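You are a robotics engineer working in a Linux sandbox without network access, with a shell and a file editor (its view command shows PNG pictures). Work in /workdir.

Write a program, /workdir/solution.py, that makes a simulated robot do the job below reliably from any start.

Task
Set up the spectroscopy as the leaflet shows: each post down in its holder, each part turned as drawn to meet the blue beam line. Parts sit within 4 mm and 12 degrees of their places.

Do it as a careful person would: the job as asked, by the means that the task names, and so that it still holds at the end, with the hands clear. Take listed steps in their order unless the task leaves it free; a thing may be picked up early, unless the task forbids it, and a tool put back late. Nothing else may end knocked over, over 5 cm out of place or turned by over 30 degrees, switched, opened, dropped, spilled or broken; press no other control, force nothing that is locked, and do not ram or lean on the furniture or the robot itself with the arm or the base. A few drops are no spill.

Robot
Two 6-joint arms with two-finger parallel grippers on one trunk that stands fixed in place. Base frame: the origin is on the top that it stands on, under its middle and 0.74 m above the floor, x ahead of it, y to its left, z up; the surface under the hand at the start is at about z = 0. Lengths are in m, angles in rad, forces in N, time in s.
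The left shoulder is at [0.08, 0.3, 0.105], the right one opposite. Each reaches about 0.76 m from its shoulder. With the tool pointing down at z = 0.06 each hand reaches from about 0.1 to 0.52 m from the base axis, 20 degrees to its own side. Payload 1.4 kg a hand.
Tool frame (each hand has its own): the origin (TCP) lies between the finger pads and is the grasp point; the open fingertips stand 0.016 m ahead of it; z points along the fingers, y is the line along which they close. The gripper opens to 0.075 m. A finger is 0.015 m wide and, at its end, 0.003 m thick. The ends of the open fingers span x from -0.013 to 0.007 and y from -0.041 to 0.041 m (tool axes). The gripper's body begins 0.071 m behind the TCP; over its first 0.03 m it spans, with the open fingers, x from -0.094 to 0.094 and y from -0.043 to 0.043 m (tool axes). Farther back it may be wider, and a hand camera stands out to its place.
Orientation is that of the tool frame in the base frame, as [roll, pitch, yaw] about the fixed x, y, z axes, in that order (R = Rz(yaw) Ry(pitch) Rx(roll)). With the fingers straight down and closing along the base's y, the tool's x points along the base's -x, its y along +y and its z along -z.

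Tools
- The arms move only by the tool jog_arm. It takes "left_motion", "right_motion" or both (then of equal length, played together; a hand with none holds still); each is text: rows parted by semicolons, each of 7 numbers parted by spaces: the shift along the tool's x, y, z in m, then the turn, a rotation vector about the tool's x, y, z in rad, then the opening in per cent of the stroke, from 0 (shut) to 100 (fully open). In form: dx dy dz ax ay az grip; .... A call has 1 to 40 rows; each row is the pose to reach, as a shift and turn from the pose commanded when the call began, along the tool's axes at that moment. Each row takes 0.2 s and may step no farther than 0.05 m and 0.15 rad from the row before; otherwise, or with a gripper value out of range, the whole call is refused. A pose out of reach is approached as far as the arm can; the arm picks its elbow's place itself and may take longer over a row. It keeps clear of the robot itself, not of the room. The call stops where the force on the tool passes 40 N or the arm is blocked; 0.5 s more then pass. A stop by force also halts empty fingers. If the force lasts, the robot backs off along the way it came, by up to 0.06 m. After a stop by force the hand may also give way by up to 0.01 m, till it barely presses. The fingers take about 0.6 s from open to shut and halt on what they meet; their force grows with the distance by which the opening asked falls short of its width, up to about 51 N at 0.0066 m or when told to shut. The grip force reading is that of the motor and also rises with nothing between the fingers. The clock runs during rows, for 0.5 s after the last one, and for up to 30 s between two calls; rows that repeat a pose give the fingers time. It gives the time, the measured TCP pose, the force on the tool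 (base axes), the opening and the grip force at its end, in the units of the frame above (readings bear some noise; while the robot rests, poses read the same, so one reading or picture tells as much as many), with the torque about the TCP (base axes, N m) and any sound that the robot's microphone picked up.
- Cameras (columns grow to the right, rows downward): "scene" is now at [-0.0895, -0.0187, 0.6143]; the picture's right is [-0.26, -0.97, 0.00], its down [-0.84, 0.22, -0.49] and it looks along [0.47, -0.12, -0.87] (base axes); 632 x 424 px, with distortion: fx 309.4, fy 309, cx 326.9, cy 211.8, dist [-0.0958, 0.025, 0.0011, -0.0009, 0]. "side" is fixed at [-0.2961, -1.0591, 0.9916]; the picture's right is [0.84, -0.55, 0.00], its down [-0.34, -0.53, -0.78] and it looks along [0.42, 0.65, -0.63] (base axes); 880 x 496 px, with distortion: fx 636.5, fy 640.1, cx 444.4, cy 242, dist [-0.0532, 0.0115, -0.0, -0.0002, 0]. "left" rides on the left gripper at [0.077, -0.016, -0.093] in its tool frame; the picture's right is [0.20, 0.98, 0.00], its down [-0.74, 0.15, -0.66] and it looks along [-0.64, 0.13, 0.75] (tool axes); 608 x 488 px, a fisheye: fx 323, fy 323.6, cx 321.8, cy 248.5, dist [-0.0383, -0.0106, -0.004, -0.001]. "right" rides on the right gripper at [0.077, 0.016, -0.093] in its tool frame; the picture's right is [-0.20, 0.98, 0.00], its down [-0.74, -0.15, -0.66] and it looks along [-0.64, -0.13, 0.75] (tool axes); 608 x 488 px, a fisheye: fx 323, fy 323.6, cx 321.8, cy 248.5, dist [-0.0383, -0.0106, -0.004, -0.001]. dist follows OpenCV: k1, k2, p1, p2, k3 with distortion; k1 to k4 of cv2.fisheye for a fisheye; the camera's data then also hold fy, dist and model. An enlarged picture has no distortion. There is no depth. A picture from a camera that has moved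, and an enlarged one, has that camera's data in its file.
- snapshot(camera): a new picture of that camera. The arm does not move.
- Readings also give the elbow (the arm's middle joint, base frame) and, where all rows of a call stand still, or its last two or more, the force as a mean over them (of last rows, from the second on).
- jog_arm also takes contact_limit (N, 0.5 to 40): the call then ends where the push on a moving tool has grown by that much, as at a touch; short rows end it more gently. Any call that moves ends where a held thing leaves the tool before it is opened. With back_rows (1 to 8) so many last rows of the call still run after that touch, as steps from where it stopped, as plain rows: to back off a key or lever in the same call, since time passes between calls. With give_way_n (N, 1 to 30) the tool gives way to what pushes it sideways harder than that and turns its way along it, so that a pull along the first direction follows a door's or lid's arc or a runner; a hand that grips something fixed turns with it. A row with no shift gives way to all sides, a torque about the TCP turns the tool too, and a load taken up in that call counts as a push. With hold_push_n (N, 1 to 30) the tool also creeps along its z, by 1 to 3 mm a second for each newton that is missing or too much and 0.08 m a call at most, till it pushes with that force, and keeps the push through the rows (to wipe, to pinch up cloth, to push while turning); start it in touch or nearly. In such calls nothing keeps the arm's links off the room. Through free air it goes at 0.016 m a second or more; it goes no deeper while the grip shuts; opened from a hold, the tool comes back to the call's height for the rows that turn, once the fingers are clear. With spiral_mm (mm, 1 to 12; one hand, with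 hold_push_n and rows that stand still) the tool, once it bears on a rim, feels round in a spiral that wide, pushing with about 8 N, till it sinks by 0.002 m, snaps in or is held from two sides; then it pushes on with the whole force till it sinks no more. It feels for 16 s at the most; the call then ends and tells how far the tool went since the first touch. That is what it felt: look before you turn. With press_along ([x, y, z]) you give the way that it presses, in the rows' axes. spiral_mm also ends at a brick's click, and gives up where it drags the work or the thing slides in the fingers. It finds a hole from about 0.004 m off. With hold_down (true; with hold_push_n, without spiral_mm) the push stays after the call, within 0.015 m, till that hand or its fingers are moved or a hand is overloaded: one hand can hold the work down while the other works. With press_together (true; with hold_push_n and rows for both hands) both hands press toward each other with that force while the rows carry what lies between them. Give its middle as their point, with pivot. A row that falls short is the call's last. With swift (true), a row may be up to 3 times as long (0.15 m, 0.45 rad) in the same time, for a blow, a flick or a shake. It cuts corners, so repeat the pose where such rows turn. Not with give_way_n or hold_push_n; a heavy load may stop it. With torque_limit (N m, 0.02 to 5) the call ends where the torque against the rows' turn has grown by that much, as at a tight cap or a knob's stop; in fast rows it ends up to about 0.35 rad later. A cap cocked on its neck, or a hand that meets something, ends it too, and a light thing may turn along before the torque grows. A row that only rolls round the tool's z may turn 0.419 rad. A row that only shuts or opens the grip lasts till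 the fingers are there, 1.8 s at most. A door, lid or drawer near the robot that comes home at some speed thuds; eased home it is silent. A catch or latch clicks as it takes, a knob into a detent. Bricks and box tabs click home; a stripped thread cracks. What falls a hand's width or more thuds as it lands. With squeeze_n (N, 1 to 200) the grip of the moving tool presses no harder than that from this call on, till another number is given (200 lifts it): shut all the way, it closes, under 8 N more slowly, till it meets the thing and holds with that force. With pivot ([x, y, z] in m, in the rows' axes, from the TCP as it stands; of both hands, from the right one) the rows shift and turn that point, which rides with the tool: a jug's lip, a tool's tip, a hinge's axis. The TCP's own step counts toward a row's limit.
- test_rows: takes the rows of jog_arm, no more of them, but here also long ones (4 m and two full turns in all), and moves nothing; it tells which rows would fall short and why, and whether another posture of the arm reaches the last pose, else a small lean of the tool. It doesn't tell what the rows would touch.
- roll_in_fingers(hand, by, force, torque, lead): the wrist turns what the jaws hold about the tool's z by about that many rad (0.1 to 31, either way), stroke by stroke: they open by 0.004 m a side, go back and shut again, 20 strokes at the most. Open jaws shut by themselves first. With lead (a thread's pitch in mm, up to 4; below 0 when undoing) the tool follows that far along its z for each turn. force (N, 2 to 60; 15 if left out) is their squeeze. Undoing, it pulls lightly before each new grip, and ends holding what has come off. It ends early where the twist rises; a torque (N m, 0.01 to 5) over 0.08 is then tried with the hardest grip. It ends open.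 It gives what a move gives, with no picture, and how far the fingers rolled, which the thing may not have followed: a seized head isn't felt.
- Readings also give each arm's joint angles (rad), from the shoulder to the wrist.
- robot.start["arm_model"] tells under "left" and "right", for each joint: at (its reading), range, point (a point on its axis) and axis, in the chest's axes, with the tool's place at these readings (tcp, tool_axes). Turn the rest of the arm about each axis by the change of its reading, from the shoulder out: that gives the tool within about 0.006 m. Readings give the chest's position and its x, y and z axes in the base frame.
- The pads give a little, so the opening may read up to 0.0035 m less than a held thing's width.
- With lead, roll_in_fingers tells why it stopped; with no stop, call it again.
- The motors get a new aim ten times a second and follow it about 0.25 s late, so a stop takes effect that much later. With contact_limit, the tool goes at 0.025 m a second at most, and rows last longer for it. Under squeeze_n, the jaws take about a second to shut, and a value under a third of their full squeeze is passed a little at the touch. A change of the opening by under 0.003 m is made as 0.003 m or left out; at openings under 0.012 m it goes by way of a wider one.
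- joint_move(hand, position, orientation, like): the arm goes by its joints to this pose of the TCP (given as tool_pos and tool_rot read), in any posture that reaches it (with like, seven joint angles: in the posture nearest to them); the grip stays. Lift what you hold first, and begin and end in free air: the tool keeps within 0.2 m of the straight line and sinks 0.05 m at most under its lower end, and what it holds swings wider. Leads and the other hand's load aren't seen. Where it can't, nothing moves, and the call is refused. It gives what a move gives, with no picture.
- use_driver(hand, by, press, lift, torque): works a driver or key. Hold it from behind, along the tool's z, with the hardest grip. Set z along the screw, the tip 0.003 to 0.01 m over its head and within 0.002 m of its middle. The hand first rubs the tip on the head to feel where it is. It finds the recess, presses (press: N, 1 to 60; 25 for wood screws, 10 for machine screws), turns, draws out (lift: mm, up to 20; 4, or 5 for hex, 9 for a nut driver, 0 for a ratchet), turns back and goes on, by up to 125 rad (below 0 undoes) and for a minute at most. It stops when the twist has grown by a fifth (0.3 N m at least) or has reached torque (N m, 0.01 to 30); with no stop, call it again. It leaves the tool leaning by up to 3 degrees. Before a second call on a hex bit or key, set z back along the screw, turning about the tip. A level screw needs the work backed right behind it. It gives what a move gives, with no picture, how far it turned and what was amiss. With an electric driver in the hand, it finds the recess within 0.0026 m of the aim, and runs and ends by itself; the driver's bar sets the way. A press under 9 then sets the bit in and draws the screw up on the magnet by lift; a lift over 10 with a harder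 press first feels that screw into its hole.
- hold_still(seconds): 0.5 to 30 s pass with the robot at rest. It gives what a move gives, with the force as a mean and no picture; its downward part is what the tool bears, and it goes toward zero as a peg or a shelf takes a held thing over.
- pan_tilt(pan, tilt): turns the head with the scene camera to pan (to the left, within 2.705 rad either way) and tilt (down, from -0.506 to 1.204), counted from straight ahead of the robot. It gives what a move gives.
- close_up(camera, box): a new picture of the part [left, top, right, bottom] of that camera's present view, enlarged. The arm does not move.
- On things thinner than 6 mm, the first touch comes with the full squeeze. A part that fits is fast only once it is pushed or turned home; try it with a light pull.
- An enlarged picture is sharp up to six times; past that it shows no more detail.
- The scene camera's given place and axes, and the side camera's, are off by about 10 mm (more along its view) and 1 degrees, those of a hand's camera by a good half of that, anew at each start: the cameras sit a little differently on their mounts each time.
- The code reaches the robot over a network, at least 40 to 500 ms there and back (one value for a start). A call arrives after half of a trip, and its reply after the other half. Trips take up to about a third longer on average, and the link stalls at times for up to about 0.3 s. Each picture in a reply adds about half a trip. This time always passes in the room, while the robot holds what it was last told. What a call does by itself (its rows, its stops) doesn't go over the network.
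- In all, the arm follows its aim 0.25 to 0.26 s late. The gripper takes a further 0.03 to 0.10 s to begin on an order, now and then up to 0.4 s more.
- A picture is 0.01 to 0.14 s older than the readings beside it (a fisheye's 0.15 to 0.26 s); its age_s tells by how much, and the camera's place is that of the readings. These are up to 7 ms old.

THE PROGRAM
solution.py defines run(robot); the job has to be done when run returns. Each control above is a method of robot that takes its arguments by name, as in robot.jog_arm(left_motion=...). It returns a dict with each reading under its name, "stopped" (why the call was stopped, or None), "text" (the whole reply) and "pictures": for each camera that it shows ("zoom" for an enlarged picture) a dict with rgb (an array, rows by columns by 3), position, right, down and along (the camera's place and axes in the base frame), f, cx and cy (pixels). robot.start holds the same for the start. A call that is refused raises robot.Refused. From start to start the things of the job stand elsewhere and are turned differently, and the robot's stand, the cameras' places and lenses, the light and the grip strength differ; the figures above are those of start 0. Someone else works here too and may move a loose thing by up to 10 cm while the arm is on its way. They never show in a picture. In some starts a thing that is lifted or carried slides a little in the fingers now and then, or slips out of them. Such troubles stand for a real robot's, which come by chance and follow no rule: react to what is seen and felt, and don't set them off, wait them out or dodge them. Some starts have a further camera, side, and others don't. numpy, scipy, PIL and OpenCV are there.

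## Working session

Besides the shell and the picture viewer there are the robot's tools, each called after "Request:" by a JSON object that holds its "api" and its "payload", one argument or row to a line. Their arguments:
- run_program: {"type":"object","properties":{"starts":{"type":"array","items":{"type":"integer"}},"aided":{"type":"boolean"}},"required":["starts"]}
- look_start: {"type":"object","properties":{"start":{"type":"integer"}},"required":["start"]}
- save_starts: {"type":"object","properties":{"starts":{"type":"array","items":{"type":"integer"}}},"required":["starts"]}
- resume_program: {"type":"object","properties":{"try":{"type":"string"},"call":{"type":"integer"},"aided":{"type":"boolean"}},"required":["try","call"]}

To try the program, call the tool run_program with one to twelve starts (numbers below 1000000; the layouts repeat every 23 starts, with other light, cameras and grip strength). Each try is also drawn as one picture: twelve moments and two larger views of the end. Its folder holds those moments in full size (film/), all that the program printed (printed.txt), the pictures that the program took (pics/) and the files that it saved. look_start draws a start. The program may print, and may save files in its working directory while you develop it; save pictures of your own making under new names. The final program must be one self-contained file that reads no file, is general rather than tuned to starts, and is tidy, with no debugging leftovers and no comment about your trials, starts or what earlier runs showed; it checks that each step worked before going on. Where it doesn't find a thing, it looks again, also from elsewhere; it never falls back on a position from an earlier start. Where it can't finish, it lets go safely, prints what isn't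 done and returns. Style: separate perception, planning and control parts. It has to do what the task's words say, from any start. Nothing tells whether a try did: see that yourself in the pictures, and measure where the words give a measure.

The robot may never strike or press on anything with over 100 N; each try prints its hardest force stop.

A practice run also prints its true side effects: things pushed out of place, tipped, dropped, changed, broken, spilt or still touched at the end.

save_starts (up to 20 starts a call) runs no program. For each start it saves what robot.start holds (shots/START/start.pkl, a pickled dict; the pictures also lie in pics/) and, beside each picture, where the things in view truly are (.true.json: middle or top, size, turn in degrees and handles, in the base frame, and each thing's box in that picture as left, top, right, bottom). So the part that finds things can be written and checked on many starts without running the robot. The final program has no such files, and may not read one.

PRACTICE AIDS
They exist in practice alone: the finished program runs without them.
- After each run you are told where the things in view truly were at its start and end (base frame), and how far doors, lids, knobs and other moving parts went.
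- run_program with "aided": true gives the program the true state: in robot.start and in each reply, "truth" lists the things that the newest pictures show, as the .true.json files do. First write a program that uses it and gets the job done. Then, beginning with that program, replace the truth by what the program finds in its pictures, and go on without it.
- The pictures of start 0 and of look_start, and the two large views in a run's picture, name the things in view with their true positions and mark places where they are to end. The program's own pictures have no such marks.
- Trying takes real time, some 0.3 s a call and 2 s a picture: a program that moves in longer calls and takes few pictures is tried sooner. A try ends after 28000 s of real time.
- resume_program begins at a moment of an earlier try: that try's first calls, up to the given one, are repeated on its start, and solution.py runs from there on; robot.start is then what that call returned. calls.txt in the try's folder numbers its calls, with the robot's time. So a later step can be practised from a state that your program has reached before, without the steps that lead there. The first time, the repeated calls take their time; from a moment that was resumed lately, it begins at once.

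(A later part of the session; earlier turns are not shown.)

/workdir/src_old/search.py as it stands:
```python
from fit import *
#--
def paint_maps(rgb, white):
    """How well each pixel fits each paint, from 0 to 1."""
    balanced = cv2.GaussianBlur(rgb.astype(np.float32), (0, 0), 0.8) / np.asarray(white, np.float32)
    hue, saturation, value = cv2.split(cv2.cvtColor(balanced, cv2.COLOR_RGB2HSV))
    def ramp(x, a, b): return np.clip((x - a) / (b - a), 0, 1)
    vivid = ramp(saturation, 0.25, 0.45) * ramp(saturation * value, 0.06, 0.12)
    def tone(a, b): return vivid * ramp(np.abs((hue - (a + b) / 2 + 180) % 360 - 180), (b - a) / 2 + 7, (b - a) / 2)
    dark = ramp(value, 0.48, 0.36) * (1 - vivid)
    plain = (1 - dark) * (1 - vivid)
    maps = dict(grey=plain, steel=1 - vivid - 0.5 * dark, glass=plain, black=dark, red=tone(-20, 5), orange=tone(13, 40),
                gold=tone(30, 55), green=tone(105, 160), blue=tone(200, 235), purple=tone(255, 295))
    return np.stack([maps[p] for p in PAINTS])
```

```bash
cd /workdir; cat src/space.py src/calib.py dev/t8.py dev/tracer.py dev/wrapper.py
```

```text
from arm import *
#--
# ======================================================================
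# Planning, part 1: free space and paths
# ======================================================================

PARK = np.array([0, -0.8, 1.85, 0.55, 1.57, -1.3])
ROOMY = 25 * MM
ABOVE_ALL = 0.13


def borne(gaps):
    """Gaps to what bears a part count for more, as they are well known and a touch does no harm."""
    return 3 * gaps + 2 * MM


class Space:
    """What one arm has to keep clear of, with the other arm parked."""

    def __init__(self, world, arm, other, ignored=(), carriers=()):
        self.arm, self.carriers, self.feet = arm, carriers, [arm.chain.base, other.chain.base]
        self.things = world.things(but=[*ignored, arm.held, *world.feet])
        self.others = np.r_[POLE_BALLS, other.balls(PARK)]
        places = np.array([thing.centre for thing in world.parts + world.stands] + [(0.52, 0, 0)])
        self.low = np.array([-0.45, min(-0.52, places[:, 1].min() - 0.19)])
        self.high = np.array([max(0.66, places[:, 0].max() + 0.07), max(0.52, places[:, 1].max() + 0.19)])

    def room(self, balls):
        """Clearance, up to ROOMY, of each set of balls (sets, balls, 4)."""
        centres, radii = balls[..., :3].reshape(-1, 3), balls[..., 3].ravel()
        room = np.minimum(centres[:, :2] - self.low, self.high - centres[:, :2]).min(1) + ROOMY / 2
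        room = np.minimum(np.minimum(room - radii, borne(centres[:, 2] - radii)), ROOMY)
        squares, low, high = (centres ** 2).sum(1), centres.min(0) - radii.max(), centres.max(0) + radii.max()
        for thing in self.things:
            centre, reach = thing.centre, thing.shape.radius + ROOMY
            if np.all((centre + reach > low) & (centre - reach < high)):
                near = np.flatnonzero(squares - 2 * centres @ centre + centre @ centre < (reach + radii) ** 2)
                gaps = thing.shape.distances(apply(inverse(thing.pose), centres[near])) - radii[near]
                room[near] = np.minimum(room[near], borne(gaps) if thing in self.carriers else gaps)
        return room.reshape(balls.shape[:2]).min(1)

    def gaps(self, q, opening, load=None):
        """At joint angles (n, 6): the gaps to things, to the robot itself and to the table's top.

        A load is given as points in the tool frame."""
        balls = hand_balls(opening, self.arm.model.camera)
        outer = np.r_[balls[balls[:, 3] > 0], balls[balls[:, 3] == 0][::9]]
        if load is not None:
            load = np.c_[load, np.full(len(load), 1.5 * MM)]
            balls, outer = np.r_[balls, load], np.r_[outer, load[:18]]
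        tools = self.arm.correction @ self.arm.model.tool(q)
        hand, outer, links = moved_balls(tools, balls), moved_balls(tools, outer), arm_balls(self.arm.chain, q)
        own = [ball_gaps(np.concatenate([outer, links], 1), self.others), ball_gaps(outer, links[:, :6]) + 5 * MM]
        own += [(FOOT_HULL.depths(outer[..., :3] - foot).min(-1) - outer[..., 3]).min(1) for foot in self.feet]
        return np.array([np.minimum(self.room(hand), self.room(links)), np.min(own, axis=0),
                         (hand[..., 2] - hand[..., 3]).min(1)])

    def clearance(self, q, opening, load=None):
        return self.gaps(q, opening, load)[:2].min(0)

    def raised(self, q, height):
        """Joint angles with the arm swung up at the shoulder."""
        reach = np.linalg.norm((self.arm.chain.forward(q)[:3, 3] - self.arm.chain.base)[:2])
        return q - np.eye(6)[1] * height / max(reach, 0.25)

    def hoisted(self, q, height, outward=0.0):
        """Joint angles with the wrist higher, the hand leaning no more than it has to."""
        chain, tool = self.arm.chain, self.arm.chain.forward(q)
        shift = Z * height + outward * unit((tool[:3, 3] - chain.base) * (1, 1, 0))
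        return np.clip(chain.solve(shifted(tool, shift))[0], chain.limits[:, 0] + 0.06, chain.limits[:, 1] - 0.06)

    def detours(self, start, goal, random):
        """Lists of joint angles to go by, the short and plain ones first."""
        heights = (0, 0.05), (0.05, 0), (0.05, 0.05), (0.04, 0.1), (0.1, 0.04), (0.1, 0.1), (0.15, 0.15), (0.22, 0.22)
        plain = [[]] + [[lift(start, a), lift(goal, b)] for lift in (self.raised, self.hoisted) for a, b in heights]
        yield from sorted(plain, key=lambda vias: np.abs(np.diff([start, *vias, goal], axis=0)).max(1).sum())
        limits, model = self.arm.chain.limits, self.arm.model
        for k in range(160):
            ends = []
            for q in (start, goal):
                height, backed = random.uniform(0.02, 0.2), model.solve(model.tool(q) @ pose(-Z * random.uniform(0, 0.07)))
                ends.append([backed[0]] * int(backed[1] > 0.03 and k % 3 == 0))
                q = ends[-1][0] if ends[-1] else q
                ends[-1].append(self.hoisted(q, height, random.normal() * 0.05) if random.random() < 0.6
                                else self.raised(q, height))
            middle = ((ends[0][-1] + ends[1][-1]) / 2 if k % 2 else PARK) + random.normal(size=6) * 0.35
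            yield ends[0] + [np.clip(middle, limits[:, 0] + 0.1, limits[:, 1] - 0.1)] * (k % 4 != 0) + ends[1][::-1]

    def route(self, goal, random):
        """Corners of a free path to the given joint angles, above all loose parts except near its ends."""
        arm = self.arm
        load = None if arm.held is None else apply(arm.hold, arm.held.shape.hull_points)
        opening, ends = max(arm.opening, arm.width), np.array([arm.aim, goal])
        end_gaps, end_places = self.gaps(ends, opening, load), arm.model.tool(ends)[:, None, :3, 3]
        best, best_lack = None, np.inf
        for number, vias in enumerate(self.detours(*ends, random)):
            corners = np.array([arm.aim, *vias, goal])
            path = np.concatenate([np.linspace(a, b, int(np.abs(b - a).max() / 0.04) + 4)
                                   for a, b in zip(corners, corners[1:])])
            tools = arm.model.tool(path)
            margins = arm.model.solve(tools)[1]
            if margins.min() < min(0.04, *margins[[0, -1]]) - 0.005:
                continue
            away = tools[:, :3, 3] - end_places
            far, aside = np.linalg.norm(away, axis=2), np.linalg.norm(away[..., :2], axis=2)
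            wanted = (end_gaps[..., None] - MM + np.array([0.15 * far, 0.15 * far, 0.9 * aside - 0.01])).min(1)
            lacks = np.minimum(wanted, [[18 * MM], [30 * MM], [ABOVE_ALL]]) - self.gaps(path, opening, load)
            lack = (lacks.max(1) * (1, 0.5, 0.12)).max()
            if lack < best_lack and (lack > 10 * MM or arm.permits(path)):
                best, best_lack = corners[1:], lack
            if best_lack <= (0.5 * MM if number < 16 else 4 * MM):
                break
        trace('route', number, best_lack)
        if best_lack > 10 * MM:
            raise Trouble("no free path")
        return best

    def viewpoints(self, target, distances, count, random):
        """Joint angles, far apart, from which the hand's camera sees a point of the table."""
        arm, size = self.arm, 6000
        chain, offset = arm.chain, target - arm.chain.base
        q = random.uniform((-0.8, -0.7, 0.5, 1.9, 0.95, -1.9), (0.8, 1.1, 2.4, 3.4, 2.2, 1.9), (size, 6))
        q[:, 0] += chain.sense * np.arctan2(offset[1], max(offset[0], 0.1))
        q[:, 3] -= q[:, 1] + q[:, 2]
        tools = arm.model.tool(q)
        cameras = tools @ arm.model.camera
        sight = target - cameras[:, :3, 3]
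        distance, local = np.linalg.norm(sight, axis=1), (unit(sight)[:, None] @ cameras[:, :3, :3])[:, 0]
        cost = (np.linalg.norm(local - (0, -0.2, 0.98), axis=1) * 2 + unit(sight)[:, 2]
                + 8 * np.abs(distance - np.clip(distance, *distances)))
        cost[arm.model.solve(tools)[1] < 0.1] = np.inf
        order = np.argsort(cost)[:600]
        order = order[np.all(self.gaps(q[order], STROKE).T > (20 * MM, 35 * MM, ABOVE_ALL + 0.02), axis=1)][:60]
        chosen = list(order[:1])
        while 0 < len(chosen) < min(count, len(order)):
            apart = np.linalg.norm((q[order, None] - q[chosen]) * (2, 1.5, 1.5, 1.5, 1.5, 0.5), axis=2).min(1)
            chosen.append(order[np.argmax(apart - cost[order])])
        return list(q[chosen])


def ball_gaps(balls, others):
    """Least gap between each set of balls (sets, n, 4) and other balls, one set of them or one for each."""
    a, b = balls[..., :3], others[..., :3]
    squares = (a * a).sum(-1)[..., None] + (b * b).sum(-1)[..., None, :] - 2 * a @ np.swapaxes(b, -1, -2)
    return (np.sqrt(np.abs(squares)) - balls[:, :, None, 3] - others[..., None, :, 3]).min((1, 2))
from world import *
#--
# ======================================================================
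# Perception, part 5: calibrating the cameras and the arms on the board's dots
# ======================================================================

# Corners of a finger's outline as its camera sees it, in mm, y counted from the pad.
FINGER_OUTLINE = np.array([(6.5, 22.8, -48.5), (6.7, 7.45, -12.4), (6.7, 2.5, 14.8), (5.9, 0, 14.8), (-6, -0.3, 13.3),
                           (-45.4, 1.9, -30.9)]) * MM


def sight_board(view, board, blockers):
    """Fits the board's dots in a view whose camera may be off by some centimetres and degrees."""
    turns = [board[:3, :3] @ turn(Z * angle) for angle in np.arange(-0.15, 0.16, 0.05)]
    score, seen = find_fixture([view], BOARD, "black", turns, area_round(board[:3, 3], 0.055), 8 * MM, blockers, 0.06)
    trace('calshot', score)
    return fit_dots(view, seen) if score > 0.2 else None


def calibrate_head(views, board, blockers):
    """Gives the error of the scene camera's mount and the board's pose."""
    for first in (True, False):
        fits = [(view.lens and sight_board(view, board, blockers)) if first else fit_dots(view, board, 4 * MM)
                for view in views]
        sightings = [(view, *fit) for view, fit in zip(views, fits) if fit]
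        if not sightings:
            raise Trouble("the breadboard's dots were not found")

        def misses(x):
            flat = pose((*x[6:8], 0), turn(Z * x[8]))
            return np.concatenate([x[:6] / 0.012] + [
                pose_error(view.stated @ nudge(x) @ local, flat, middle) / np.repeat([0.5 * MM, 0.003], 3)
                for view, local, middle in sightings])

        x = least_squares(misses, np.r_[np.zeros(6), board[:2, 3], heading(board)], loss="soft_l1").x
        board = pose((*x[6:8], 0), turn(Z * x[8]))
        for view in views:
            view.pose = view.stated @ nudge(x)
    return nudge(x), board


def camera_from_fingers(views, opening, stated):
    """The pose of a hand's camera in the frame of its fingers, from their dark outline."""
    picture = np.percentile([view.rgb.mean(2) for view in views], 75, axis=0).astype(np.float32)
    picture = cv2.GaussianBlur(np.log(picture + 15), (0, 0), 0.8)
    lines = [np.linspace(a, b, 2 * count + 1)[1::2]
             for a, b, count in zip(FINGER_OUTLINE, FINGER_OUTLINE[1:], (16, 12, 3, 3, 24))]
    ahead = np.concatenate([line + 0.01 * (line[-1] - line[0]) for line in lines])
    both = np.array([np.concatenate([(points + Y * opening / 2) * (1, sign, 1) for sign in SIGNS])
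                     for points in (np.concatenate(lines), ahead)])

    def outline_at(x):
        pixels = views[0].pixels(apply(inverse(stated @ nudge(x)), both))
        return pixels[0], unit(pixels[1] - pixels[0])[:, ::-1] * (1, -1) * np.repeat([1, -1], len(ahead))[:, None]

    def contrast(x):
        pixels, outward = outline_at(x)
        return np.tanh(3 * (sample(picture, pixels + 4 * outward) - sample(picture, pixels - 4 * outward))).sum()

    x = max((np.r_[shift * MM, 0, 0, 0] for shift in np.mgrid[-12:13:2, -12:13:2, -21:22:3].reshape(3, -1).T),
            key=contrast)
    for reach in (8, 6, 4, 3, 2, 2):
        pixels, outward = outline_at(x)
        steps = np.arange(-reach - 1, reach + 1.1, 0.5)
        profile = sample(picture, pixels[:, None] + steps[:, None] * outward[:, None])
        rise = np.maximum(profile[:, 2:] - profile[:, :-2], 0)
        offset = rise ** 3 @ steps[1:-1] / ((rise ** 3).sum(1) + 1e-9)
        weight = 2 * ramp(rise.max(1), 0, 0.15) / np.hypot(1, 3 * offset / reach)
        x = least_squares(lambda v: np.r_[weight * (((outline_at(v)[0] - pixels) * outward).sum(1) - offset),
                                          v / 0.006], x, x_scale=0.01).x
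    return stated @ nudge(x)


class ArmModel:
    """Where the fingers and the camera of an arm truly are, given its joint readings.

    Its errors are a pose of the foot, joint offsets and a pose of the tool."""

    SPREADS = np.r_[[0.008] * 3, [0.015] * 3, [0.03] * 6, [1.2 * MM] * 3, [0.006] * 3]

    def __init__(self, chain, sign):
        self.chain, self.errors, self.sightings, self.calibrated = chain, np.zeros(18), [], False
        axes = np.array([(0.203 * sign, 0.979, 0), (-0.7386, 0.1535 * sign, -0.6565), (-0.6428, 0.1332 * sign, 0.7544)])
        place = np.array([77.4, -16.2 * sign, -93.6]) * MM
        self.camera = self.stated_camera = pose(place, Rotation.from_matrix(axes.T).as_matrix())

    def tool(self, q, errors=None):
        x = self.errors if errors is None else errors
        return nudge(x[:6]) @ self.chain.forward(q + x[6:12]) @ nudge(x[12:])

    def solve(self, tools):
        """Joint readings at which the fingers are at these poses, and their margin to the limits."""
        x = self.errors
        return self.chain.solve(inverse(nudge(x[:6])) @ tools @ inverse(nudge(x[12:])), x[6:12])

    def learn(self, q, camera, point):
        """Takes in the camera's true pose, as found from dots round a point."""
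        self.sightings.append((q, camera, apply(inverse(camera), point)))
        q, cameras, points = (np.array(column) for column in zip(*self.sightings[-60:]))
        spread = 0.5 * MM + 0.002 * np.linalg.norm(points, axis=1, keepdims=True)

        def misses(x):
            model = self.tool(q, x) @ self.camera
            shift = ((model - cameras)[:, :3, :3] @ points[..., None])[..., 0] + (model - cameras)[:, :3, 3]
            twist = np.cross(cameras[:, :3, :3], model[:, :3, :3], axis=1).sum(2) / 2
            return np.r_[x / self.SPREADS, np.c_[shift / spread, twist / (2 * spread)].ravel()]

        self.errors = least_squares(misses, self.errors, x_scale=self.SPREADS, loss="soft_l1", f_scale=2.5,
                                    max_nfev=10).x
"""offline test of the job's planning on the surveyed worlds: python t8.py [layouts]; env JIG (mm of random shift), SEED, SHOW (cost), WHY"""
from rp import *
import job, scout as sc
from job import *
def nm(W,t): return t.kind.name if t.kind else 'plate' if t is W.plate else 'holder' if t in W.holders else 'stand' if t in W.stands else 'leaflet' if t in W.leaflet else 'foot'
def describe(t):
    T=t.target; return '%s%s w%d/%d lean %d/%d %s'%(t.arm.side[0].upper(),'~' if t.swing is not None else '',t.grasp.width*1e3,t.grasp.opening*1e3,*(np.degrees(np.arccos(-(p.pose@t.grasp.tool)[2,2])) for p in(t.source,T)),'goal' if T.final else 'H%d'%T.holder if T.holder is not None else 'table')
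def culprit(W,sp,q,opening):
    all_=sp.things; sp.things=[]; g=sp.gaps(q,opening).min(1); out=[(g[0],'bounds/table'),(g[1],'self')]
    for t in all_:
        sp.things=[t]; c=sp.gaps(q,opening)[0].min()
        if c<g[0]-1e-6: out.append((c,nm(W,t)))
    sp.things=all_; return ' '.join('%s %.0f'%(n,c*1e3) for c,n in sorted(out)[:3] if c<.012)
def why(J,p,place,top=3):
    rows=[]; W=J.world
    for a in J.arms:
        sp=J.scout.space(a,[p],place.carriers)
        for g in grasps_of(p.kind):
            T=place.pose@g.tool; q,m=a.model.solve(np.array([T,T@pose(-Z*BACK),shifted(T,Z*place.lift)]))
            if m.min()>-0.15 and T[2,2]<0.1:
                c=sp.clearance(q,g.opening); rows.append((min(c.min()/.003,1+(m.min()-.03)/.03),a,g,T,q,m,c,sp))
    for _,a,g,T,q,m,c,sp in sorted(rows,key=lambda r:-r[0])[:top]: print('      ',a.side,int(g.width*1e3),int(g.opening*1e3),T[:3,2],'m',m,'c',(c*1e3).round(),culprit(W,sp,q,g.opening))
def make(L,jig=0,seed=0):
    arms,W=world_of(folder(L)); rng=np.random.default_rng(seed*100+L)
    M=pose((*rng.normal(size=2)*jig*MM,0),turn(Z*rng.normal()*jig*0.002))
    W.put_board(M@W.board)
    for t in W.stands+W.leaflet+W.parts: t.pose=M@t.pose
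    for a in arms: a.permits=lambda *x,**k:True; a.model.calibrated=True
    S=Scout.__new__(Scout); S.arms,S.world,S.random=arms,W,np.random.default_rng(1); S.survey=S.review=lambda:None
    sc.Scout,keep=(lambda r:S),job.Scout; job.Scout=sc.Scout; J=Job(None); job.Scout=sc.Scout=keep
    return J
def play(L,jig=0,seed=0):
    J=make(L,jig,seed); W=J.world; out=[]; t0=time.process_time(); n=[0]; show=float(os.environ.get('SHOW',99))
    def carry_out(part,t):
        n[0]+=1; part.pose=t.target.pose
        if t.cost>show: out.append('   %s %.1f %s'%(part.kind.name,t.cost,describe(t)))
    J.hands.carry_out=carry_out; J.run()
    undone=[s for s in STEPS if not J.is_done(s)]
    print('L',L,'seed',seed,'transfers',n[0],'%.0fs'%(time.process_time()-t0),'UNDONE %s'%undone if undone else ''); out and print('\n'.join(out))
    for s in undone if os.environ.get('WHY') else ():
        if goals_of(W,s):
            for p in W.parts:
                if p.kind is STEPS[s][0] and not any(part_of(W,o,1.5) is p for o in STEPS):
                    print('   ',s,p.centre*1e3,np.round(np.degrees(heading(p.pose))),p.pose[2,:3]); why(J,p,Place(p.pose,carriers=W.under(p)),3)
            print('     goal'); why(J,p,goals_of(W,s)[0],1)
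    sys.stdout.flush(); return J
if __name__=='__main__':
    for seed in map(int,os.environ.get('SEED','0').split()):
        for L in [int(a) for a in sys.argv[1:]] or range(23):
            if folder(L): play(L,float(os.environ.get('JIG',0)),seed)
"""dev logging behind the trace() hook; the log goes to log.txt in the run's folder"""
import time,pickle,os
from job import *
np.set_printoptions(precision=1,suppress=True,linewidth=200)
T0=time.time(); F=open('log.txt','w'); N=[0]; CLOCK=[0]; MOVES=[]
def log(*a): print('[%4.0f %4.0f]'%(time.time()-T0,CLOCK[0]),*a,file=F,flush=True)
def e6(e): return '%s %s'%(e[:3]*1e3,np.degrees(e[3:]))
def packed(view): p=view.__dict__; return {k:(cv2.imencode('.png',p[k])[1] if k=='rgb' else p[k]) for k in('rgb','size','focal','centre','lens','dist','stated','pose')}
def shot(view,things,tag,extra=None):
    N[0]+=1; name='v%03d_%s'%(N[0],tag.replace(' ',''))
    p=view.__dict__; pickle.dump(({k:(cv2.imencode('.png',p[k])[1] if k=='rgb' else p[k]) for k in('rgb','size','focal','centre','lens','dist','stated','pose')},[(k,w) for k,w in things],extra),open(name+'.pkl','wb')); return name
def dump_world(s,name):
    W=s.world; pickle.dump(dict(board=W.board,stands=[(STANDS.index(t.shape),t.pose) for t in W.stands],leaflet=[t.pose for t in W.leaflet],parts=[(p.kind.name,p.pose) for p in W.parts],models=[(a.model.errors,a.model.camera) for a in s.arms]),open(name,'wb'))
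def describe(t):
    T=t.target; return '%s%s w%d lean %d/%d %s'%(t.arm.side[0].upper(),'~' if t.swing is not None else '',t.grasp.width*1e3,*(np.degrees(np.arccos(-(p.pose@t.grasp.tool)[2,2])) for p in(t.source,T)),'goal' if T.final else 'H%d'%T.holder if T.holder is not None else 'table')
def hook(tag,*a):
    if tag=='move':
        arm,path,leads,r=a; start=arm.aim; pressing=False; arm.force=np.array(r[arm.side+'_force']); CLOCK[0]=r.get('time',0); want=arm.chain.forward(path[-1]); e=pose_error(arm.chain.forward(arm.q),want,np.zeros(3))
        MOVES.append((arm.side,start,arm.lead,np.array(path),np.array(leads),arm.q.copy(),arm.held is not None,arm.force,arm.width))
        bad=r['stopped'] or 'out of reach' in r['text']
        log('   mv',arm.side[0],len(path),'d %.1f'%(gap(arm.chain.forward(start),want)[0]*1e3),'err',e6(e),'F',arm.force,'w %.1f'%(arm.width*1e3),'P' if pressing else '',('!! %s | %s'%(r['stopped'],[l for l in r['text'].split('\n') if 'reach' in l or 'stop' in l.lower()])) if bad else '',[l for l in r['text'].split('\n') if 'sound' in l.lower() or 'heard' in l] or '')
    elif tag=='cand': log('  cand',a[0],a[1],'%.2f %.2f w%.1f'%a[2:5],a[5].centre*1e3)
    elif tag=='fixture': log('  fixture %.2f'%a[0],None if a[1] is None else a[1][:2,3]*1e3)
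    elif tag=='calshot': log('  calshot %.2f'%a[0])
    elif tag=='calibrated':
        m=a[0].model; log('calibrated',a[0].side,m.errors*1e3,(m.camera-m.stated_camera)[:3,3]*1e3)
        log('    res',np.array([np.linalg.norm(pose_error(m.tool(q)@m.camera,c,p)[:3]) for q,c,p in m.sightings])*1e3)
    elif tag=='world':
        s=a[0]
        if not os.path.exists('standpoints.pkl'): pickle.dump([([packed(v) for v in vs],[b if not isinstance(b,Thing) else (1 if b.shape is FINGERS[1] else -1,b.pose) for b in bs]) for vs,bs in a[1]],open('standpoints.pkl','wb'))
        dump_world(s,'world%d.pkl'%N[0]); log('world',len(s.world.stands),len(s.world.leaflet),[(k.name,c) for k,c in missing_kinds(s.world)])
        for p in s.world.parts: log('    ',p.kind.name,p.centre*1e3,p.pose[2,:3],round(np.degrees(heading(p.pose))))
    elif tag=='dots': arm,cam,point=a; log('  dots',e6(pose_error(cam,arm.tool@arm.model.camera,apply(inverse(cam),point))))
    elif tag=='update':
        v,p,g,sc,ins=a; log('  update',p.kind.name,'%.2f sight %.2f'%(sc,ins),e6(pose_error(g.pose,p.pose,p.shape.middle)),'at',g.centre*1e3,shot(v,[(p.kind.name,g.pose)],p.kind.name))
    elif tag=='closed': arm,p,g,t=a; log(' closed',p.kind.name,'width %.1f of %.1f'%(arm.width*1e3,g.width*1e3),e6(pose_error(arm.tool,t,PAD)))
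    elif tag=='inhand':
        arm,v,w,f,sc=a; log('  inhand %.2f %.2f'%(f,sc),e6(pose_error(inverse(arm.tool)@w,arm.hold,arm.held.shape.middle)),shot(v,[(arm.held.kind.name,w)],'held',(arm.tool,arm.width,arm.hold)))
    elif tag=='down': log(' down to %.1f'%(a[1]*1e3),e6(a[2]),'F',a[0].force)
    elif tag=='plan':
        log('PLAN',a[0],'%.1f'%a[1][0],', '.join(map(describe,a[1][1])))
    elif tag=='permits':
        if 'short' in a[0]: log('   refused',a[0][a[0].index('('):][:90])
    elif tag=='route':
        if a[1]>.001 or a[0]>16: log('   route',a[0],'lack %.1f'%(a[1]*1e3))
    elif tag=='registered':
        if np.abs(a[0][:3,3]).max()>0: log('  registered',a[0][:3,3]*1e3,a[1])
    elif tag=='holders': log('  holders',a[0],np.round(a[1]*100).astype(int))
    elif tag=='review': log('  review',a[0].kind.name,'%.2f w%.1f'%a[2:4],e6(pose_error(a[1].pose,a[0].pose,a[0].shape.middle)))
    else: log(tag,*a)
HOOK[0]=hook
def finish(): import resource; log('RSS',resource.getrusage(0).ru_maxrss//1024,'CPU',round(time.process_time())); pickle.dump(MOVES,open('moves.pkl','wb'))
import os; os.environ['OMP_NUM_THREADS']=os.environ['OPENBLAS_NUM_THREADS']='1'
import sys; sys.path[:0]=['/workdir/dev','/workdir/src']
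import tracer, job, builtins
def run(robot):
    job.print=lambda *a:(builtins.print(*a),tracer.log('PRINT',*a))
    tracer.pickle.dump({k:v for k,v in robot.start.items() if k!='pictures'},open('start.pkl','wb'))
    try: job.run(robot)
    finally: tracer.finish()
```

```bash
cd /workdir; cat src/world.py src/parts.py
```

```text
from search import *
#--
# ======================================================================
# Perception, part 4: what stands on the table, and where
# ======================================================================

IN_STAND, ON_CELL_REST = 4 * MM, 7.5 * MM
LEVELS = (0.0, IN_STAND, ON_CELL_REST, 12 * MM, BOARD_TOP, 26 * MM, HOLDER_FLOOR)
SURE, BORNE_OUT = 0.48, 0.29


class World:
    def __init__(self, feet):
        self.feet = [Thing(ARM_FOOT, pose(foot), halo=5 * MM) for foot in feet]
        self.plate, self.holders, self.stands, self.leaflet, self.parts = None, [], [], [], []
        self.area, self.trodden = ((-0.1, 0.72), (-0.8, 0.8)), []

    @property
    def board(self):
        return self.plate.pose

    def put_board(self, where):
        self.plate = Thing(PLATE, where)
        self.holders = [Thing(HOLDER, where @ pose((*seat, 0))) for seat in HOLDERS]

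    def things(self, but=()):
        plates = [self.plate] if self.plate else []
        return [thing for thing in plates + self.holders + self.stands + self.leaflet + self.feet + self.parts
                if thing not in but]

    def under(self, part):
        """The things that a part lies on or in."""
        foot = part.centre * (1, 1, 0) + Z * lowest(part.shape, part.pose)
        return [thing for thing in self.things(but=[part])
                if thing.shape.distances(apply(inverse(thing.pose), foot[None]))[0] < 4 * MM and thing.centre[2] < part.centre[2]]

    def levels(self, kind, where):
        """Heights on which a part in about this pose could rest."""
        centre, on_post = apply(where, kind.shape.centre_of_mass), kind.has_post and where[2, 2] > 0.95
        for support in [self.plate] + self.stands:
            if np.all(np.abs(apply(inverse(support.pose), centre)[:2]) < support.shape.high[:2]):
                levels = [support.shape.high[2]]
                if support is self.plate:
                    near = min(np.linalg.norm((holder.pose - where)[:2, 3]) for holder in self.holders) < 12 * MM
                    return [HOLDER_FLOOR] if near and on_post else levels
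                if support.shape is STANDS[2]:
                    return [ON_CELL_REST] if kind.name == "cell" else levels
                return levels + [IN_STAND] * bool(on_post)
        return [0.0]


def lowest(shape, where):
    return apply(where, shape.corners)[:, 2].min()


def grid_over(area, step):
    (x0, x1), (y0, y1) = area
    return np.reshape([(x, y, 0) for x in np.arange(x0 + step / 2, x1 + step / 2, step)
                       for y in np.arange(y0 + step / 2, y1 + step / 2, step)], (-1, 3))


def area_round(point, reach, within=((-1, 1), (-1, 1))):
    return [(max(value - reach, low), min(value + reach, high)) for value, (low, high) in zip(point, within)]


def best_views(views, points, radius):
    """For each point the number of the view that shows its surroundings best, or -1."""
    rooms = []
    for view in views:
        pixels, scale = view.project(points), view.scale(points)
        room = np.minimum(pixels, view.size - pixels).min(1) / scale
        rooms.append(np.where(room > 0, np.minimum(room / radius, 1) ** 2 * scale + room, 0))
    return np.where(np.max(rooms, axis=0) > 0, np.argmax(rooms, axis=0), -1)


def guesses_in(views, shape, paint, turns, area, grain, blockers, twins, count):
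    """The likeliest poses of a shape in an area of the table, each with the view that shows it best."""
    spots = grid_over(area, 14 * grain)
    height = np.mean([(rotation @ shape.middle)[2] - lowest(shape, pose(rotation=rotation)) for rotation in turns])
    numbers, guesses = best_views(views, spots + height * Z, shape.radius + 7 * grain), []
    for number, view in enumerate(views):
        own = spots[numbers == number]
        if len(own):
            own = own[shows_paint(view, paint, own + height * Z, 7 * grain + 0.5 * shape.radius)]
            for spot in own[~hidden(view, own + (height + 0.04) * Z, blockers)]:
                for first in range(0, len(turns), 100):
                    guesses += scan(view, shape, turns[first:first + 100], spot, grain)
    guesses = [where for _, where in best_guesses(guesses, shape, twins, count)]
    middles = np.reshape([apply(where, shape.middle) for where in guesses], (-1, 3))
    return [(views[n], where) for n, where in zip(best_views(views, middles, shape.radius), guesses) if n >= 0]


def find_fixture(views, shape, paint, turns, area, grain, blockers, slack):
    """Score and pose of something that stands flat on the table."""
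    found = [(0.0, None)]
    for view, where in guesses_in(views, shape, paint, turns, area, grain, [], [np.eye(4)], 5):
        flat = belief(where, (0.03, 0.03, slack), (slack, slack, 0.5))
        where = fit_pose(view, shape, where, [flat], blockers, 1.4 * grain)[0]
        found.append((likeness(view, shape, where, blockers)[0], where))
    return max(found, key=lambda pair: pair[0])


def flattened(where):
    return pose(where[:3, 3] * (1, 1, 0), turn(Z * heading(where)))


def ball_clouds(balls):
    return [ball[:3] + ball[3] * np.r_[SLAB_NORMALS, -SLAB_NORMALS] for ball in balls]


def find_fixtures(world, views, robot_balls):
    """Finds the leaflet and the stands, which the hands have to keep clear of."""
    turns = [turn(Z * angle) for angle in np.arange(-0.3, 0.31, 0.05)]
    score, where = find_fixture(views, LEAFLET, None, turns, ((0.47, 0.7), (-0.55, 0.55)), 9 * MM, [robot_balls], 2 * MM)
    world.leaflet = [Thing(LEAFLET, flattened(where))] if score > 0.1 else []
    world.area = area_round(where[:3, 3], 0.62, world.area) if world.leaflet else world.area
    world.stands = []
    for shape in STANDS:
        things, grain = world.things(), max(3 * MM, shape.radius / 18)
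        for view in views:
            view.leave_out(ball_clouds(robot_balls) + [cloud for thing in things for cloud in thing.clouds()])
        score, where = find_fixture(views, shape, "black", spins(30, np.pi), ((0.05, 0.68), world.area[1]), grain,
                                    things + [robot_balls], 2 * MM)
        trace('fixture', score, where)
        if score > 0.1:
            world.stands.append(Thing(shape, flattened(where)))


def settle_guess(world, view, kind, where, blockers):
    """Fits a guessed pose on each level that could bear it. Gives the best score and the part."""
    shape, eye, fits = kind.shape, view.pose[:3, 3], []
    ray = eye - apply(where, shape.middle)

    def rated(fitted):
        score, in_sight = likeness(view, shape, fitted, blockers)
        return score * ramp(in_sight, 0.1, 0.45)

    starts = [(level, shifted(where, ray * (level - lowest(shape, where)) / ray[2])) for level in LEVELS]
    for start in [p for level, p in starts if np.abs(np.subtract(world.levels(kind, p), level)).min() < 1e-4] or [where]:
        fit = fit_pose(view, shape, start, [belief(start, (0.01, 0.01, 1.5 * MM), (0.02, 0.02, 0.3))], blockers)
        fits.append((rated(fit[0]), *fit))
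    best = max(fits, key=lambda fit: fit[0])
    if best[0] > 0.08:
        fit = fit_pose(view, shape, best[1], [belief(best[1], (0.01, 0.01, 5 * MM), 0.25)], blockers, 6 * MM)
        best = max(best, (0.88 * rated(fit[0]), *fit), key=lambda fit: fit[0])
    part = Thing(shape, best[1], kind)
    part.information, part.seen_in = best[2], view
    return best[0], part


def overlaps(world, part, parts):
    """Whether a part would stand where one of the parts or something else is."""
    points, upright = apply(part.pose, part.shape.skin[::5]), part.kind.has_post and part.pose[2, 2] > 0.95
    solids = parts + world.feet + world.leaflet + ([] if upright else world.stands + world.holders)
    return (any(np.linalg.norm(part.centre - other.centre) < 0.4 * min(part.shape.radius, other.shape.radius)
                for other in parts)
            or any((other.shape.distances(apply(inverse(other.pose), points)) < -MM).mean() > 0.1 for other in solids))


def turns_of(kind, thoroughness):
    """Orientations to try: the usual ways to stand, then the other ways, then any."""
    if thoroughness < 2:
        rests = kind.other_rests if thoroughness else kind.usual_rests
    else:
        heights = 1 - (2 * np.arange(40) + 1) / 40
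        rests = [turn_between(np.r_[np.sqrt(1 - h * h) * np.array([np.cos(2.4 * k), np.sin(2.4 * k)]), h], Z)
                 for k, h in enumerate(heights)]
    count = 16 if thoroughness == 2 else 28
    return [spin @ rest for rest in rests
            for spin in (spins(count // kind.fold, 2 * np.pi / kind.fold) if abs(rest[2, 2]) > 0.99 else spins(count))]


def search_parts(world, views, kind, wanted, blockers, area, thoroughness):
    """Scored finds of a kind of part that are not among the world's parts yet, the best first."""
    turns, things = turns_of(kind, thoroughness), world.things()
    if not turns:
        return []
    lookalikes = world.parts + (world.holders + world.feet if kind.paint in (None, "black") else [])
    clouds = [cloud for thing in lookalikes for cloud in thing.clouds()]
    for blocker in blockers:
        clouds += blocker.clouds() if isinstance(blocker, Thing) else ball_clouds(blocker)
    for view in views:
        view.leave_out(clouds)
    guesses = guesses_in(views, kind.shape, kind.paint, turns, area, 3 * MM, world.leaflet, kind.symmetries,
                         3 + 3 * wanted + 4 * thoroughness)
    finds = []
    for score, part in sorted((settle_guess(world, view, kind, where, things + blockers) for view, where in guesses),
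                              key=lambda find: -find[0]):
        if not overlaps(world, part, world.parts + [other for _, other in finds]):
            finds.append((score, part))
    return finds


def loosened(information, shift, twist):
    return np.linalg.inv(np.linalg.inv(information + np.eye(6)) + np.diag(np.repeat([shift, twist], 3) ** 2))


def seated_information(part):
    """What is known of a part's pose from its being in its seat: little of its height and its turn."""
    play = (0.5 * MM, 0.012) if part.kind.has_post else (2 * MM, 0.08)
    return belief(part.pose, (play[0], play[0], 4 * MM), (play[1], play[1], 0.15))[1]


def refit(view, part, blockers, shift):
    """Fits a part anew in another picture, whose camera may be off by shift.

    Gives the score, the share in sight and the part as it is seen now."""
    expected = (part.pose, loosened(part.information, shift, 0.006))
    again = Thing(part.shape, part.pose, part.kind)
    again.pose, again.information = fit_pose(view, part.shape, part.pose, [expected], blockers, max(2 * shift + MM, 4 * MM))
    return *likeness(view, part.shape, again.pose, blockers), again


def missing_kinds(world):
    """How many of each kind of part are not known, coloured kinds first, as they are easiest to tell."""
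    kinds = sorted(KINDS.values(), key=lambda kind: kind.paint in (None, "black"))
    counts = [sum(step[0] is kind for step in STEPS.values()) - sum(part.kind is kind for part in world.parts)
              for kind in kinds]
    return [(kind, count) for kind, count in zip(kinds, counts) if count > 0]


def credit(world, part, standpoints, shift=3 * MM):
    """How well the standpoints with the best sight of a part bear it out, and how many they count for.

    A standpoint is a list of views from one place, with what blocks their sight."""
    sights = []
    for views, blockers in standpoints:
        number = best_views(views, part.centre[None], part.shape.radius)[0]
        if number >= 0 and views[number].scale(part.centre) > 550:
            view, blockers = views[number], world.things(but=[part]) + blockers
            open_share = 1 - hidden(view, apply(part.pose, part.shape.hull_points[::4]), blockers).mean()
            sights.append((open_share * view.scale(part.centre), view, blockers))
    total, weights, best = 0.0, 0.0, (0.2, part)
    for _, view, blockers in sorted(sights, key=lambda sight: -sight[0])[:5]:
        score, in_sight, again = refit(view, part, blockers, shift)
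        weight = ramp(in_sight, 0.25, 0.8) * ramp(view.scale(part.centre), 400, 1200)
        total, weights = total + weight * score, weights + weight
        if view is not part.seen_in:
            best = max(best, (weight * score, again), key=lambda pair: pair[0])
    return total / (weights + 0.25), weights, best[1]


def find_missing(world, searched, standpoints, thoroughness, area):
    """Adds the missing parts that one view shows beyond doubt, or that several agree on.

    Gives the scored finds that remain in doubt."""
    doubtful = []
    for views, blockers in searched:
        for kind, count in missing_kinds(world):
            finds = search_parts(world, views, kind, count, blockers, area, thoroughness)[:count + 2]
            for score, part in (find for find in finds if count and find[0] > 0.13):
                share, weight, again = credit(world, part, standpoints)
                trace('cand', kind.name, thoroughness, score, share, weight, part)
                if (share > BORNE_OUT and weight > 1.5) or (score > SURE and not thoroughness and share > 0.2):
                    world.parts.append(again)
                    count -= 1
                else:
                    doubtful.append((max(share, 0.6 * score) / (1 + thoroughness), part))
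    return doubtful
from shape import *
#--
# ======================================================================
# The kit: shapes in mm, with the origin under the middle, z up and the front toward +y
# ======================================================================

SIGNS = (-1, 1)


def post(length):
    return rod(2, (0, 0), (0, length), 6.35, "steel", (0.8, 0))


def square(half_x, half_y, z):
    return [(-half_x, -half_y, z), (half_x, -half_y, z), (half_x, half_y, z), (-half_x, half_y, z)]


def mirror_shape():
    pieces = [post(53), block((-22, 22), (-6.9, 6.9), (53, 69.2), "red", 2),
              block((5.8, 22), (-6.9, 6.9), (53, 97), "red", 2),
              block((-20.4, 20.4), (11.5, 20.4), (54.6, 95.4), "red", 2),
              rod(1, (0, 75), (20.4, 24.4), 14.1, "black")]
    for s in SIGNS:
        pieces += [rod(1, (14 * s, 75 + 14 * s), (-20.5, 11.5), 2.8, "steel", sides=16),
                   rod(1, (14 * s, 75 + 14 * s), (-30.3, -20.5), 7.2, "steel", sides=16)]
    return Shape(pieces, [outline(circle(1, (0, 75), 24.4, 11.5), Y)])


def cube_table_shape():
    wall = [(x, s * y, z) for s in SIGNS for x, y, z in
            ((16, 14, 65), (16, 14, 70), (15, 15, 65), (15, 15, 70), (10.4, 10.4, 65), (10.4, 10.4, 68.8),
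             (11.4, 11.4, 70))]
    floor = [corner for z in (55.4, 65) for corner in square(16, 14, z) + square(14, 16, z)]
    walls = [solid(np.round(np.array(wall) @ turn(Z * k * np.pi / 2), 6), "purple") for k in range(4)]
    return Shape([post(55.4), solid(floor, "purple")] + walls)


def detector_shape():
    return Shape([post(56.7), block((-18, 18), (-10.8, 10.8), (56.7, 93.8), "green", 1),
                  rod(2, (0, 0), (93.8, 105), 5, "steel", sides=16), rod(1, (0, 75), (10.8, 16.2), 12.2, "steel")],
                 [outline(circle(1, (0, 75), 16.2, 5), Y)])


def collimator_shape():
    return Shape([post(58), block((-17, 17), (-5.9, 5.9), (58, 92), "blue", 1.1),
                  rod(1, (0, 75), (-14, 15.9), 6.1, "steel", sides=16),
                  rod(1, (0, 75), (-24.2, -14), 4.6, "green", sides=16)])


def waveplate_shape():
    return Shape([post(52), block((-8, 8), (-6, 6), (52, 55), "black"), rod(1, (0, 75), (-6, 6), 21, "gold", sides=32),
                  rod(1, (0, 75), (-7.5, 7.5), 18.25, "gold")],
                 [outline(circle(1, (0, 75), 7.5 * s, 9), s * Y) for s in SIGNS])


def iris_shape():
    return Shape([post(56.8), block((-7, 7), (-5, 5), (56.8, 60), "black"),
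                  rod(1, (0, 75.2), (-5, 5), 17, "black", sides=32), rod(2, (0, 0), (91, 101), 2, "steel", sides=16)],
                 [outline(circle(1, (0, 75.2), 5 * s, 11), s * Y) for s in SIGNS])


def vees(xs, floor, paint):
    """The four wedges on which the cell lies."""
    return [solid([(s * x, t * y, floor + z) for x in xs for y, z in ((4.4, 0), (14.3, 10.1), (18.5, 5.9), (12.6, 0))],
                  paint) for s in SIGNS for t in SIGNS]


def cradle_shape():
    ends = [block(sorted((40 * s, 43 * s)), (-18, 18), (60.5, 70.9), "steel") for s in SIGNS]
    return Shape([post(55.9), block((-43, 43), (-18, 18), (55.9, 60.5), "steel")] + ends
                 + vees((27.2, 38.1), 60.5, "steel"))


def jacket_shape():
    walls = [block((-26.5, 26.5), sorted((17.5 * s, 13.4 * s)), (0, 31.5), "orange") for s in SIGNS]
    return Shape([block((-26.5, 26.5), (-17.5, 17.5), (27.2, 31.5), "orange")] + walls,
                 [outline(square(21.5, 13.2, 31.5), Z)])


def cell_shape():
    bands = [rod(0, (0, 12.5), sorted((18.2 * s, 24 * s)), 12.55, "gold") for s in SIGNS]
    return Shape([rod(0, (0, 12.5), (-37.5, 37.5), 12.4, "glass")] + bands)


def cube_shape():
    line = [(9.4 * s + 0.6 * t, -9.4 * s + 0.6 * t, z) for s in SIGNS for t in SIGNS for z in (19.9, 20.2)]
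    return Shape([block((-10, 10), (-10, 10), (0, 20), "glass"), solid(line, "black")], spacing=1.2 * MM)


class Kind:
    """A kind of part. Each grip is (point between the pads, closing axis, width, cost)."""

    def __init__(self, name, shape, paint, fold, grips, squeeze=200, has_post=True, stands=True, rests=None):
        self.name, self.shape, self.paint, self.fold = name, shape, paint, fold
        self.squeeze, self.has_post, self.stands = squeeze, has_post, stands
        self.grips = [(np.array(point) * MM, axis, width * MM, cost) for point, axis, width, cost in grips]
        self.symmetries = [pose(rotation=turn(Z * k * 2 * np.pi / fold)) for k in range(fold)]
        self.usual_rests = rests or [np.eye(3)]
        self.other_rests = []
        for rest in shape.resting_turns() if name != "cell" else [turn(Y * np.pi / 2)]:
            if all(rest[2] @ (other @ twin[:3, :3])[2] < 0.97
                   for other in self.usual_rests + self.other_rests for twin in self.symmetries):
                self.other_rests.append(rest)


def mirror_grips():
    return ([((17, -4.95, 92), Y, 50.7, 0.5), ((-17, -4.95, 58), Y, 50.7, 1.0), ((15, 6.75, 65), Y, 27.3, 0.8),
             ((-14, 15.95, 89), Y, 8.9, 1.5), ((0, 0, 64), X, 44, 0.2), ((0, 17, 88), X, 40.8, 0),
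             ((0, 16, 75), X, 40.8, 0.2), ((17.5, 0, 75), Z, 44, 0.8)]
            + [((x, 17, 75), Z, 40.8, 0.8) for x in (-14, 0, 14)])


def make_kinds():
    by_post = [((0, 0, 43), spin @ X, 12.7, 2.5) for spin in spins(12, np.pi)]
    cell_grips = [((x, 0, 12.5), spin @ Y, 25, abs(x) / 10) for x in (0, -21, 21)
                  for spin in (turn(X * roll) for roll in np.arange(-4, 5) * np.pi / 12)]
    cradle_grips = ([((x, 0, 58), turn(X * roll) @ Y, 36, 6 * abs(roll) + abs(x) / 12)
                     for x, roll in ((0, 0), (0, -0.25), (0, 0.25), (-16, 0), (16, 0))]
                    + [((35.1 * s, 12 * t, 66), X, 15.8, 3) for s in SIGNS for t in SIGNS])
    cube_grips = ([((0, 0, 15.5), axis, 20, 0) for axis in (X, Y)] + [((0, 0, 10), Z, 20, 2)]
                  + [(4.5 * s * np.cross(Z, axis) + Z * z, axis, 20, 1) for axis in (X, Y) for s in SIGNS
                     for z in (5.5, 14.5)])
    jacket_grips = [((0, 0, 24), Y, 35, 0), ((0, 0, 27), X, 53, 1.5), ((0, 0, 8), Y, 35, 2)] + [
        (point, axis, width, 1.5) for s in SIGNS for point, axis, width in
        (((17 * s, 0, 24), Y, 35), ((0, 15.4 * s, 24), X, 53), ((0, 15.4 * s, 8), X, 53))]
    kinds = [
        Kind("mirror", mirror_shape(), "red", 1, mirror_grips() + by_post, stands=False,
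             rests=[turn(-Y * np.pi / 2), np.eye(3), turn(-X * np.pi / 2)]),
        Kind("cradle", cradle_shape(), None, 2, cradle_grips + by_post),
        Kind("cube table", cube_table_shape(), "purple", 4, [((0, 0, 62), axis, 32, 0) for axis in (X, Y)] + by_post),
        Kind("detector", detector_shape(), "green", 1,
             [((0, 0, 82), X, 36, 0), ((0, 0, 72), X, 36, 0.2), ((0, 2.7, 81), Y, 27, 1.5)]
             + [((13 * s, 0, 89), Y, 21.6, 1.2) for s in SIGNS] + by_post),
        Kind("iris", iris_shape(), "black", 2,
             [((0, 0, 87), Y, 10, 0), ((0, 0, 75), X, 34, 0.8)]
             + [((10 * s, 0, 82), Y, 10, 0.5) for s in SIGNS] + by_post),
        Kind("waveplate", waveplate_shape(), "gold", 2,
             [((0, 0, 87), Y, 15, 0), ((0, 0, 75), X, 42, 0.8)]
             + [((10 * s, 0, 83), Y, 15, 0.5) for s in SIGNS] + by_post),
        Kind("collimator", collimator_shape(), "blue", 1,
             [((0, 0, 80), X, 34, 0)] + [((13 * s, 0, 86), Y, 11.8, 0.8) for s in SIGNS] + by_post),
        Kind("cube", cube_shape(), None, 2, cube_grips, 15, has_post=False),
        Kind("cell", cell_shape(), "gold", 2, cell_grips, 12, has_post=False),
        Kind("jacket", jacket_shape(), "orange", 2, jacket_grips, 20, has_post=False)]
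    return {kind.name: kind for kind in kinds}


KINDS = make_kinds()

# The breadboard, with x to the right and y to the top of the leaflet's view from above.
BOARD_TOP, HOLDER_TOP, HOLDER_FLOOR = 22.7 * MM, 55.7 * MM, 25.7 * MM
DOTS = np.array([(x, y, 23) for x in np.arange(-137.5, 140, 25) for y in np.arange(-100, 101, 25)]) * MM

# The leaflet's steps in order. Each has a kind of part; either its holder, or its height on the parts that
# bear it; and the turn in degrees that takes the kind's front (+y) to where it is drawn.
STEPS = {name: (KINDS["mirror" if "mirror" in name else name], seat, degrees) for name, seat, degrees in (
    ("end mirror", (-128, 72), -90), ("cradle", (-42, 72), 0), ("cube table", (42, 72), 0),
    ("back mirror", (121, 88), 135), ("front mirror", (121, -88), 45), ("detector", (42, 0), 0),
    ("cube", (65, "cube table"), 0), ("cell", (61.2, "cradle"), 0),
    ("iris", (38, -72), 90), ("waveplate", (-38, -72), 90), ("collimator", (-115, -72), -90),
    ("jacket", (60.5, "cradle", "cell"), 0))}
HOLDERS = np.array([seat for kind, seat, _ in STEPS.values() if kind.has_post]) * MM

PLATE = Shape([block((-150, 150), (-112.5, 112.5), (10, 22.7), "grey")], spacing=8 * MM)
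HOLDER = Shape([rod(2, (0, 0), (22.7, 55.7), 12, "black")], spacing=4 * MM)
BOARD = Shape(PLATE.pieces + [rod(2, seat / MM, (22.7, 55.7), 12, "black", sides=12) for seat in HOLDERS],
              spacing=5 * MM)
STANDS = [Shape([block((-x, x), (-y, y), (0, 26), "black")], spacing=6 * MM) for x, y in ((68, 103), (66, 60))]
CELL_REST = Shape([block((-28, 28), (-19, 19), (0, 4.4), "black")] + vees((19, 28), 4.4, "black"))
STANDS.append(CELL_REST)
LEAN = turn(Y * np.radians(28))
LEAFLET = Shape([solid([LEAN @ (x, y, z) for x in (0, 2) for y in (-210, 210) for z in (1, 302)], "grey")],
                [outline([LEAN @ corner for corner in ((0, -y, 7), (0, y, 7), (0, y, z), (0, -y, z))], LEAN @ -X)
                 for y, z in ((202, 140), (67.5, 271))], spacing=12 * MM)


class Thing:
    """A shape at a pose. It hides from a camera what lies within its halo."""

    def __init__(self, shape, where, kind=None, halo=0.8 * MM):
        self.shape, self.pose, self.kind, self.halo = shape, where, kind, halo
        self.information, self.seen_in, self.held = np.diag([1e6] * 3 + [1e5] * 3), None, False

    @property
    def centre(self):
        return apply(self.pose, self.shape.middle)

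    def clouds(self):
        return [apply(self.pose, corners) for corners, _ in self.shape.pieces]
```

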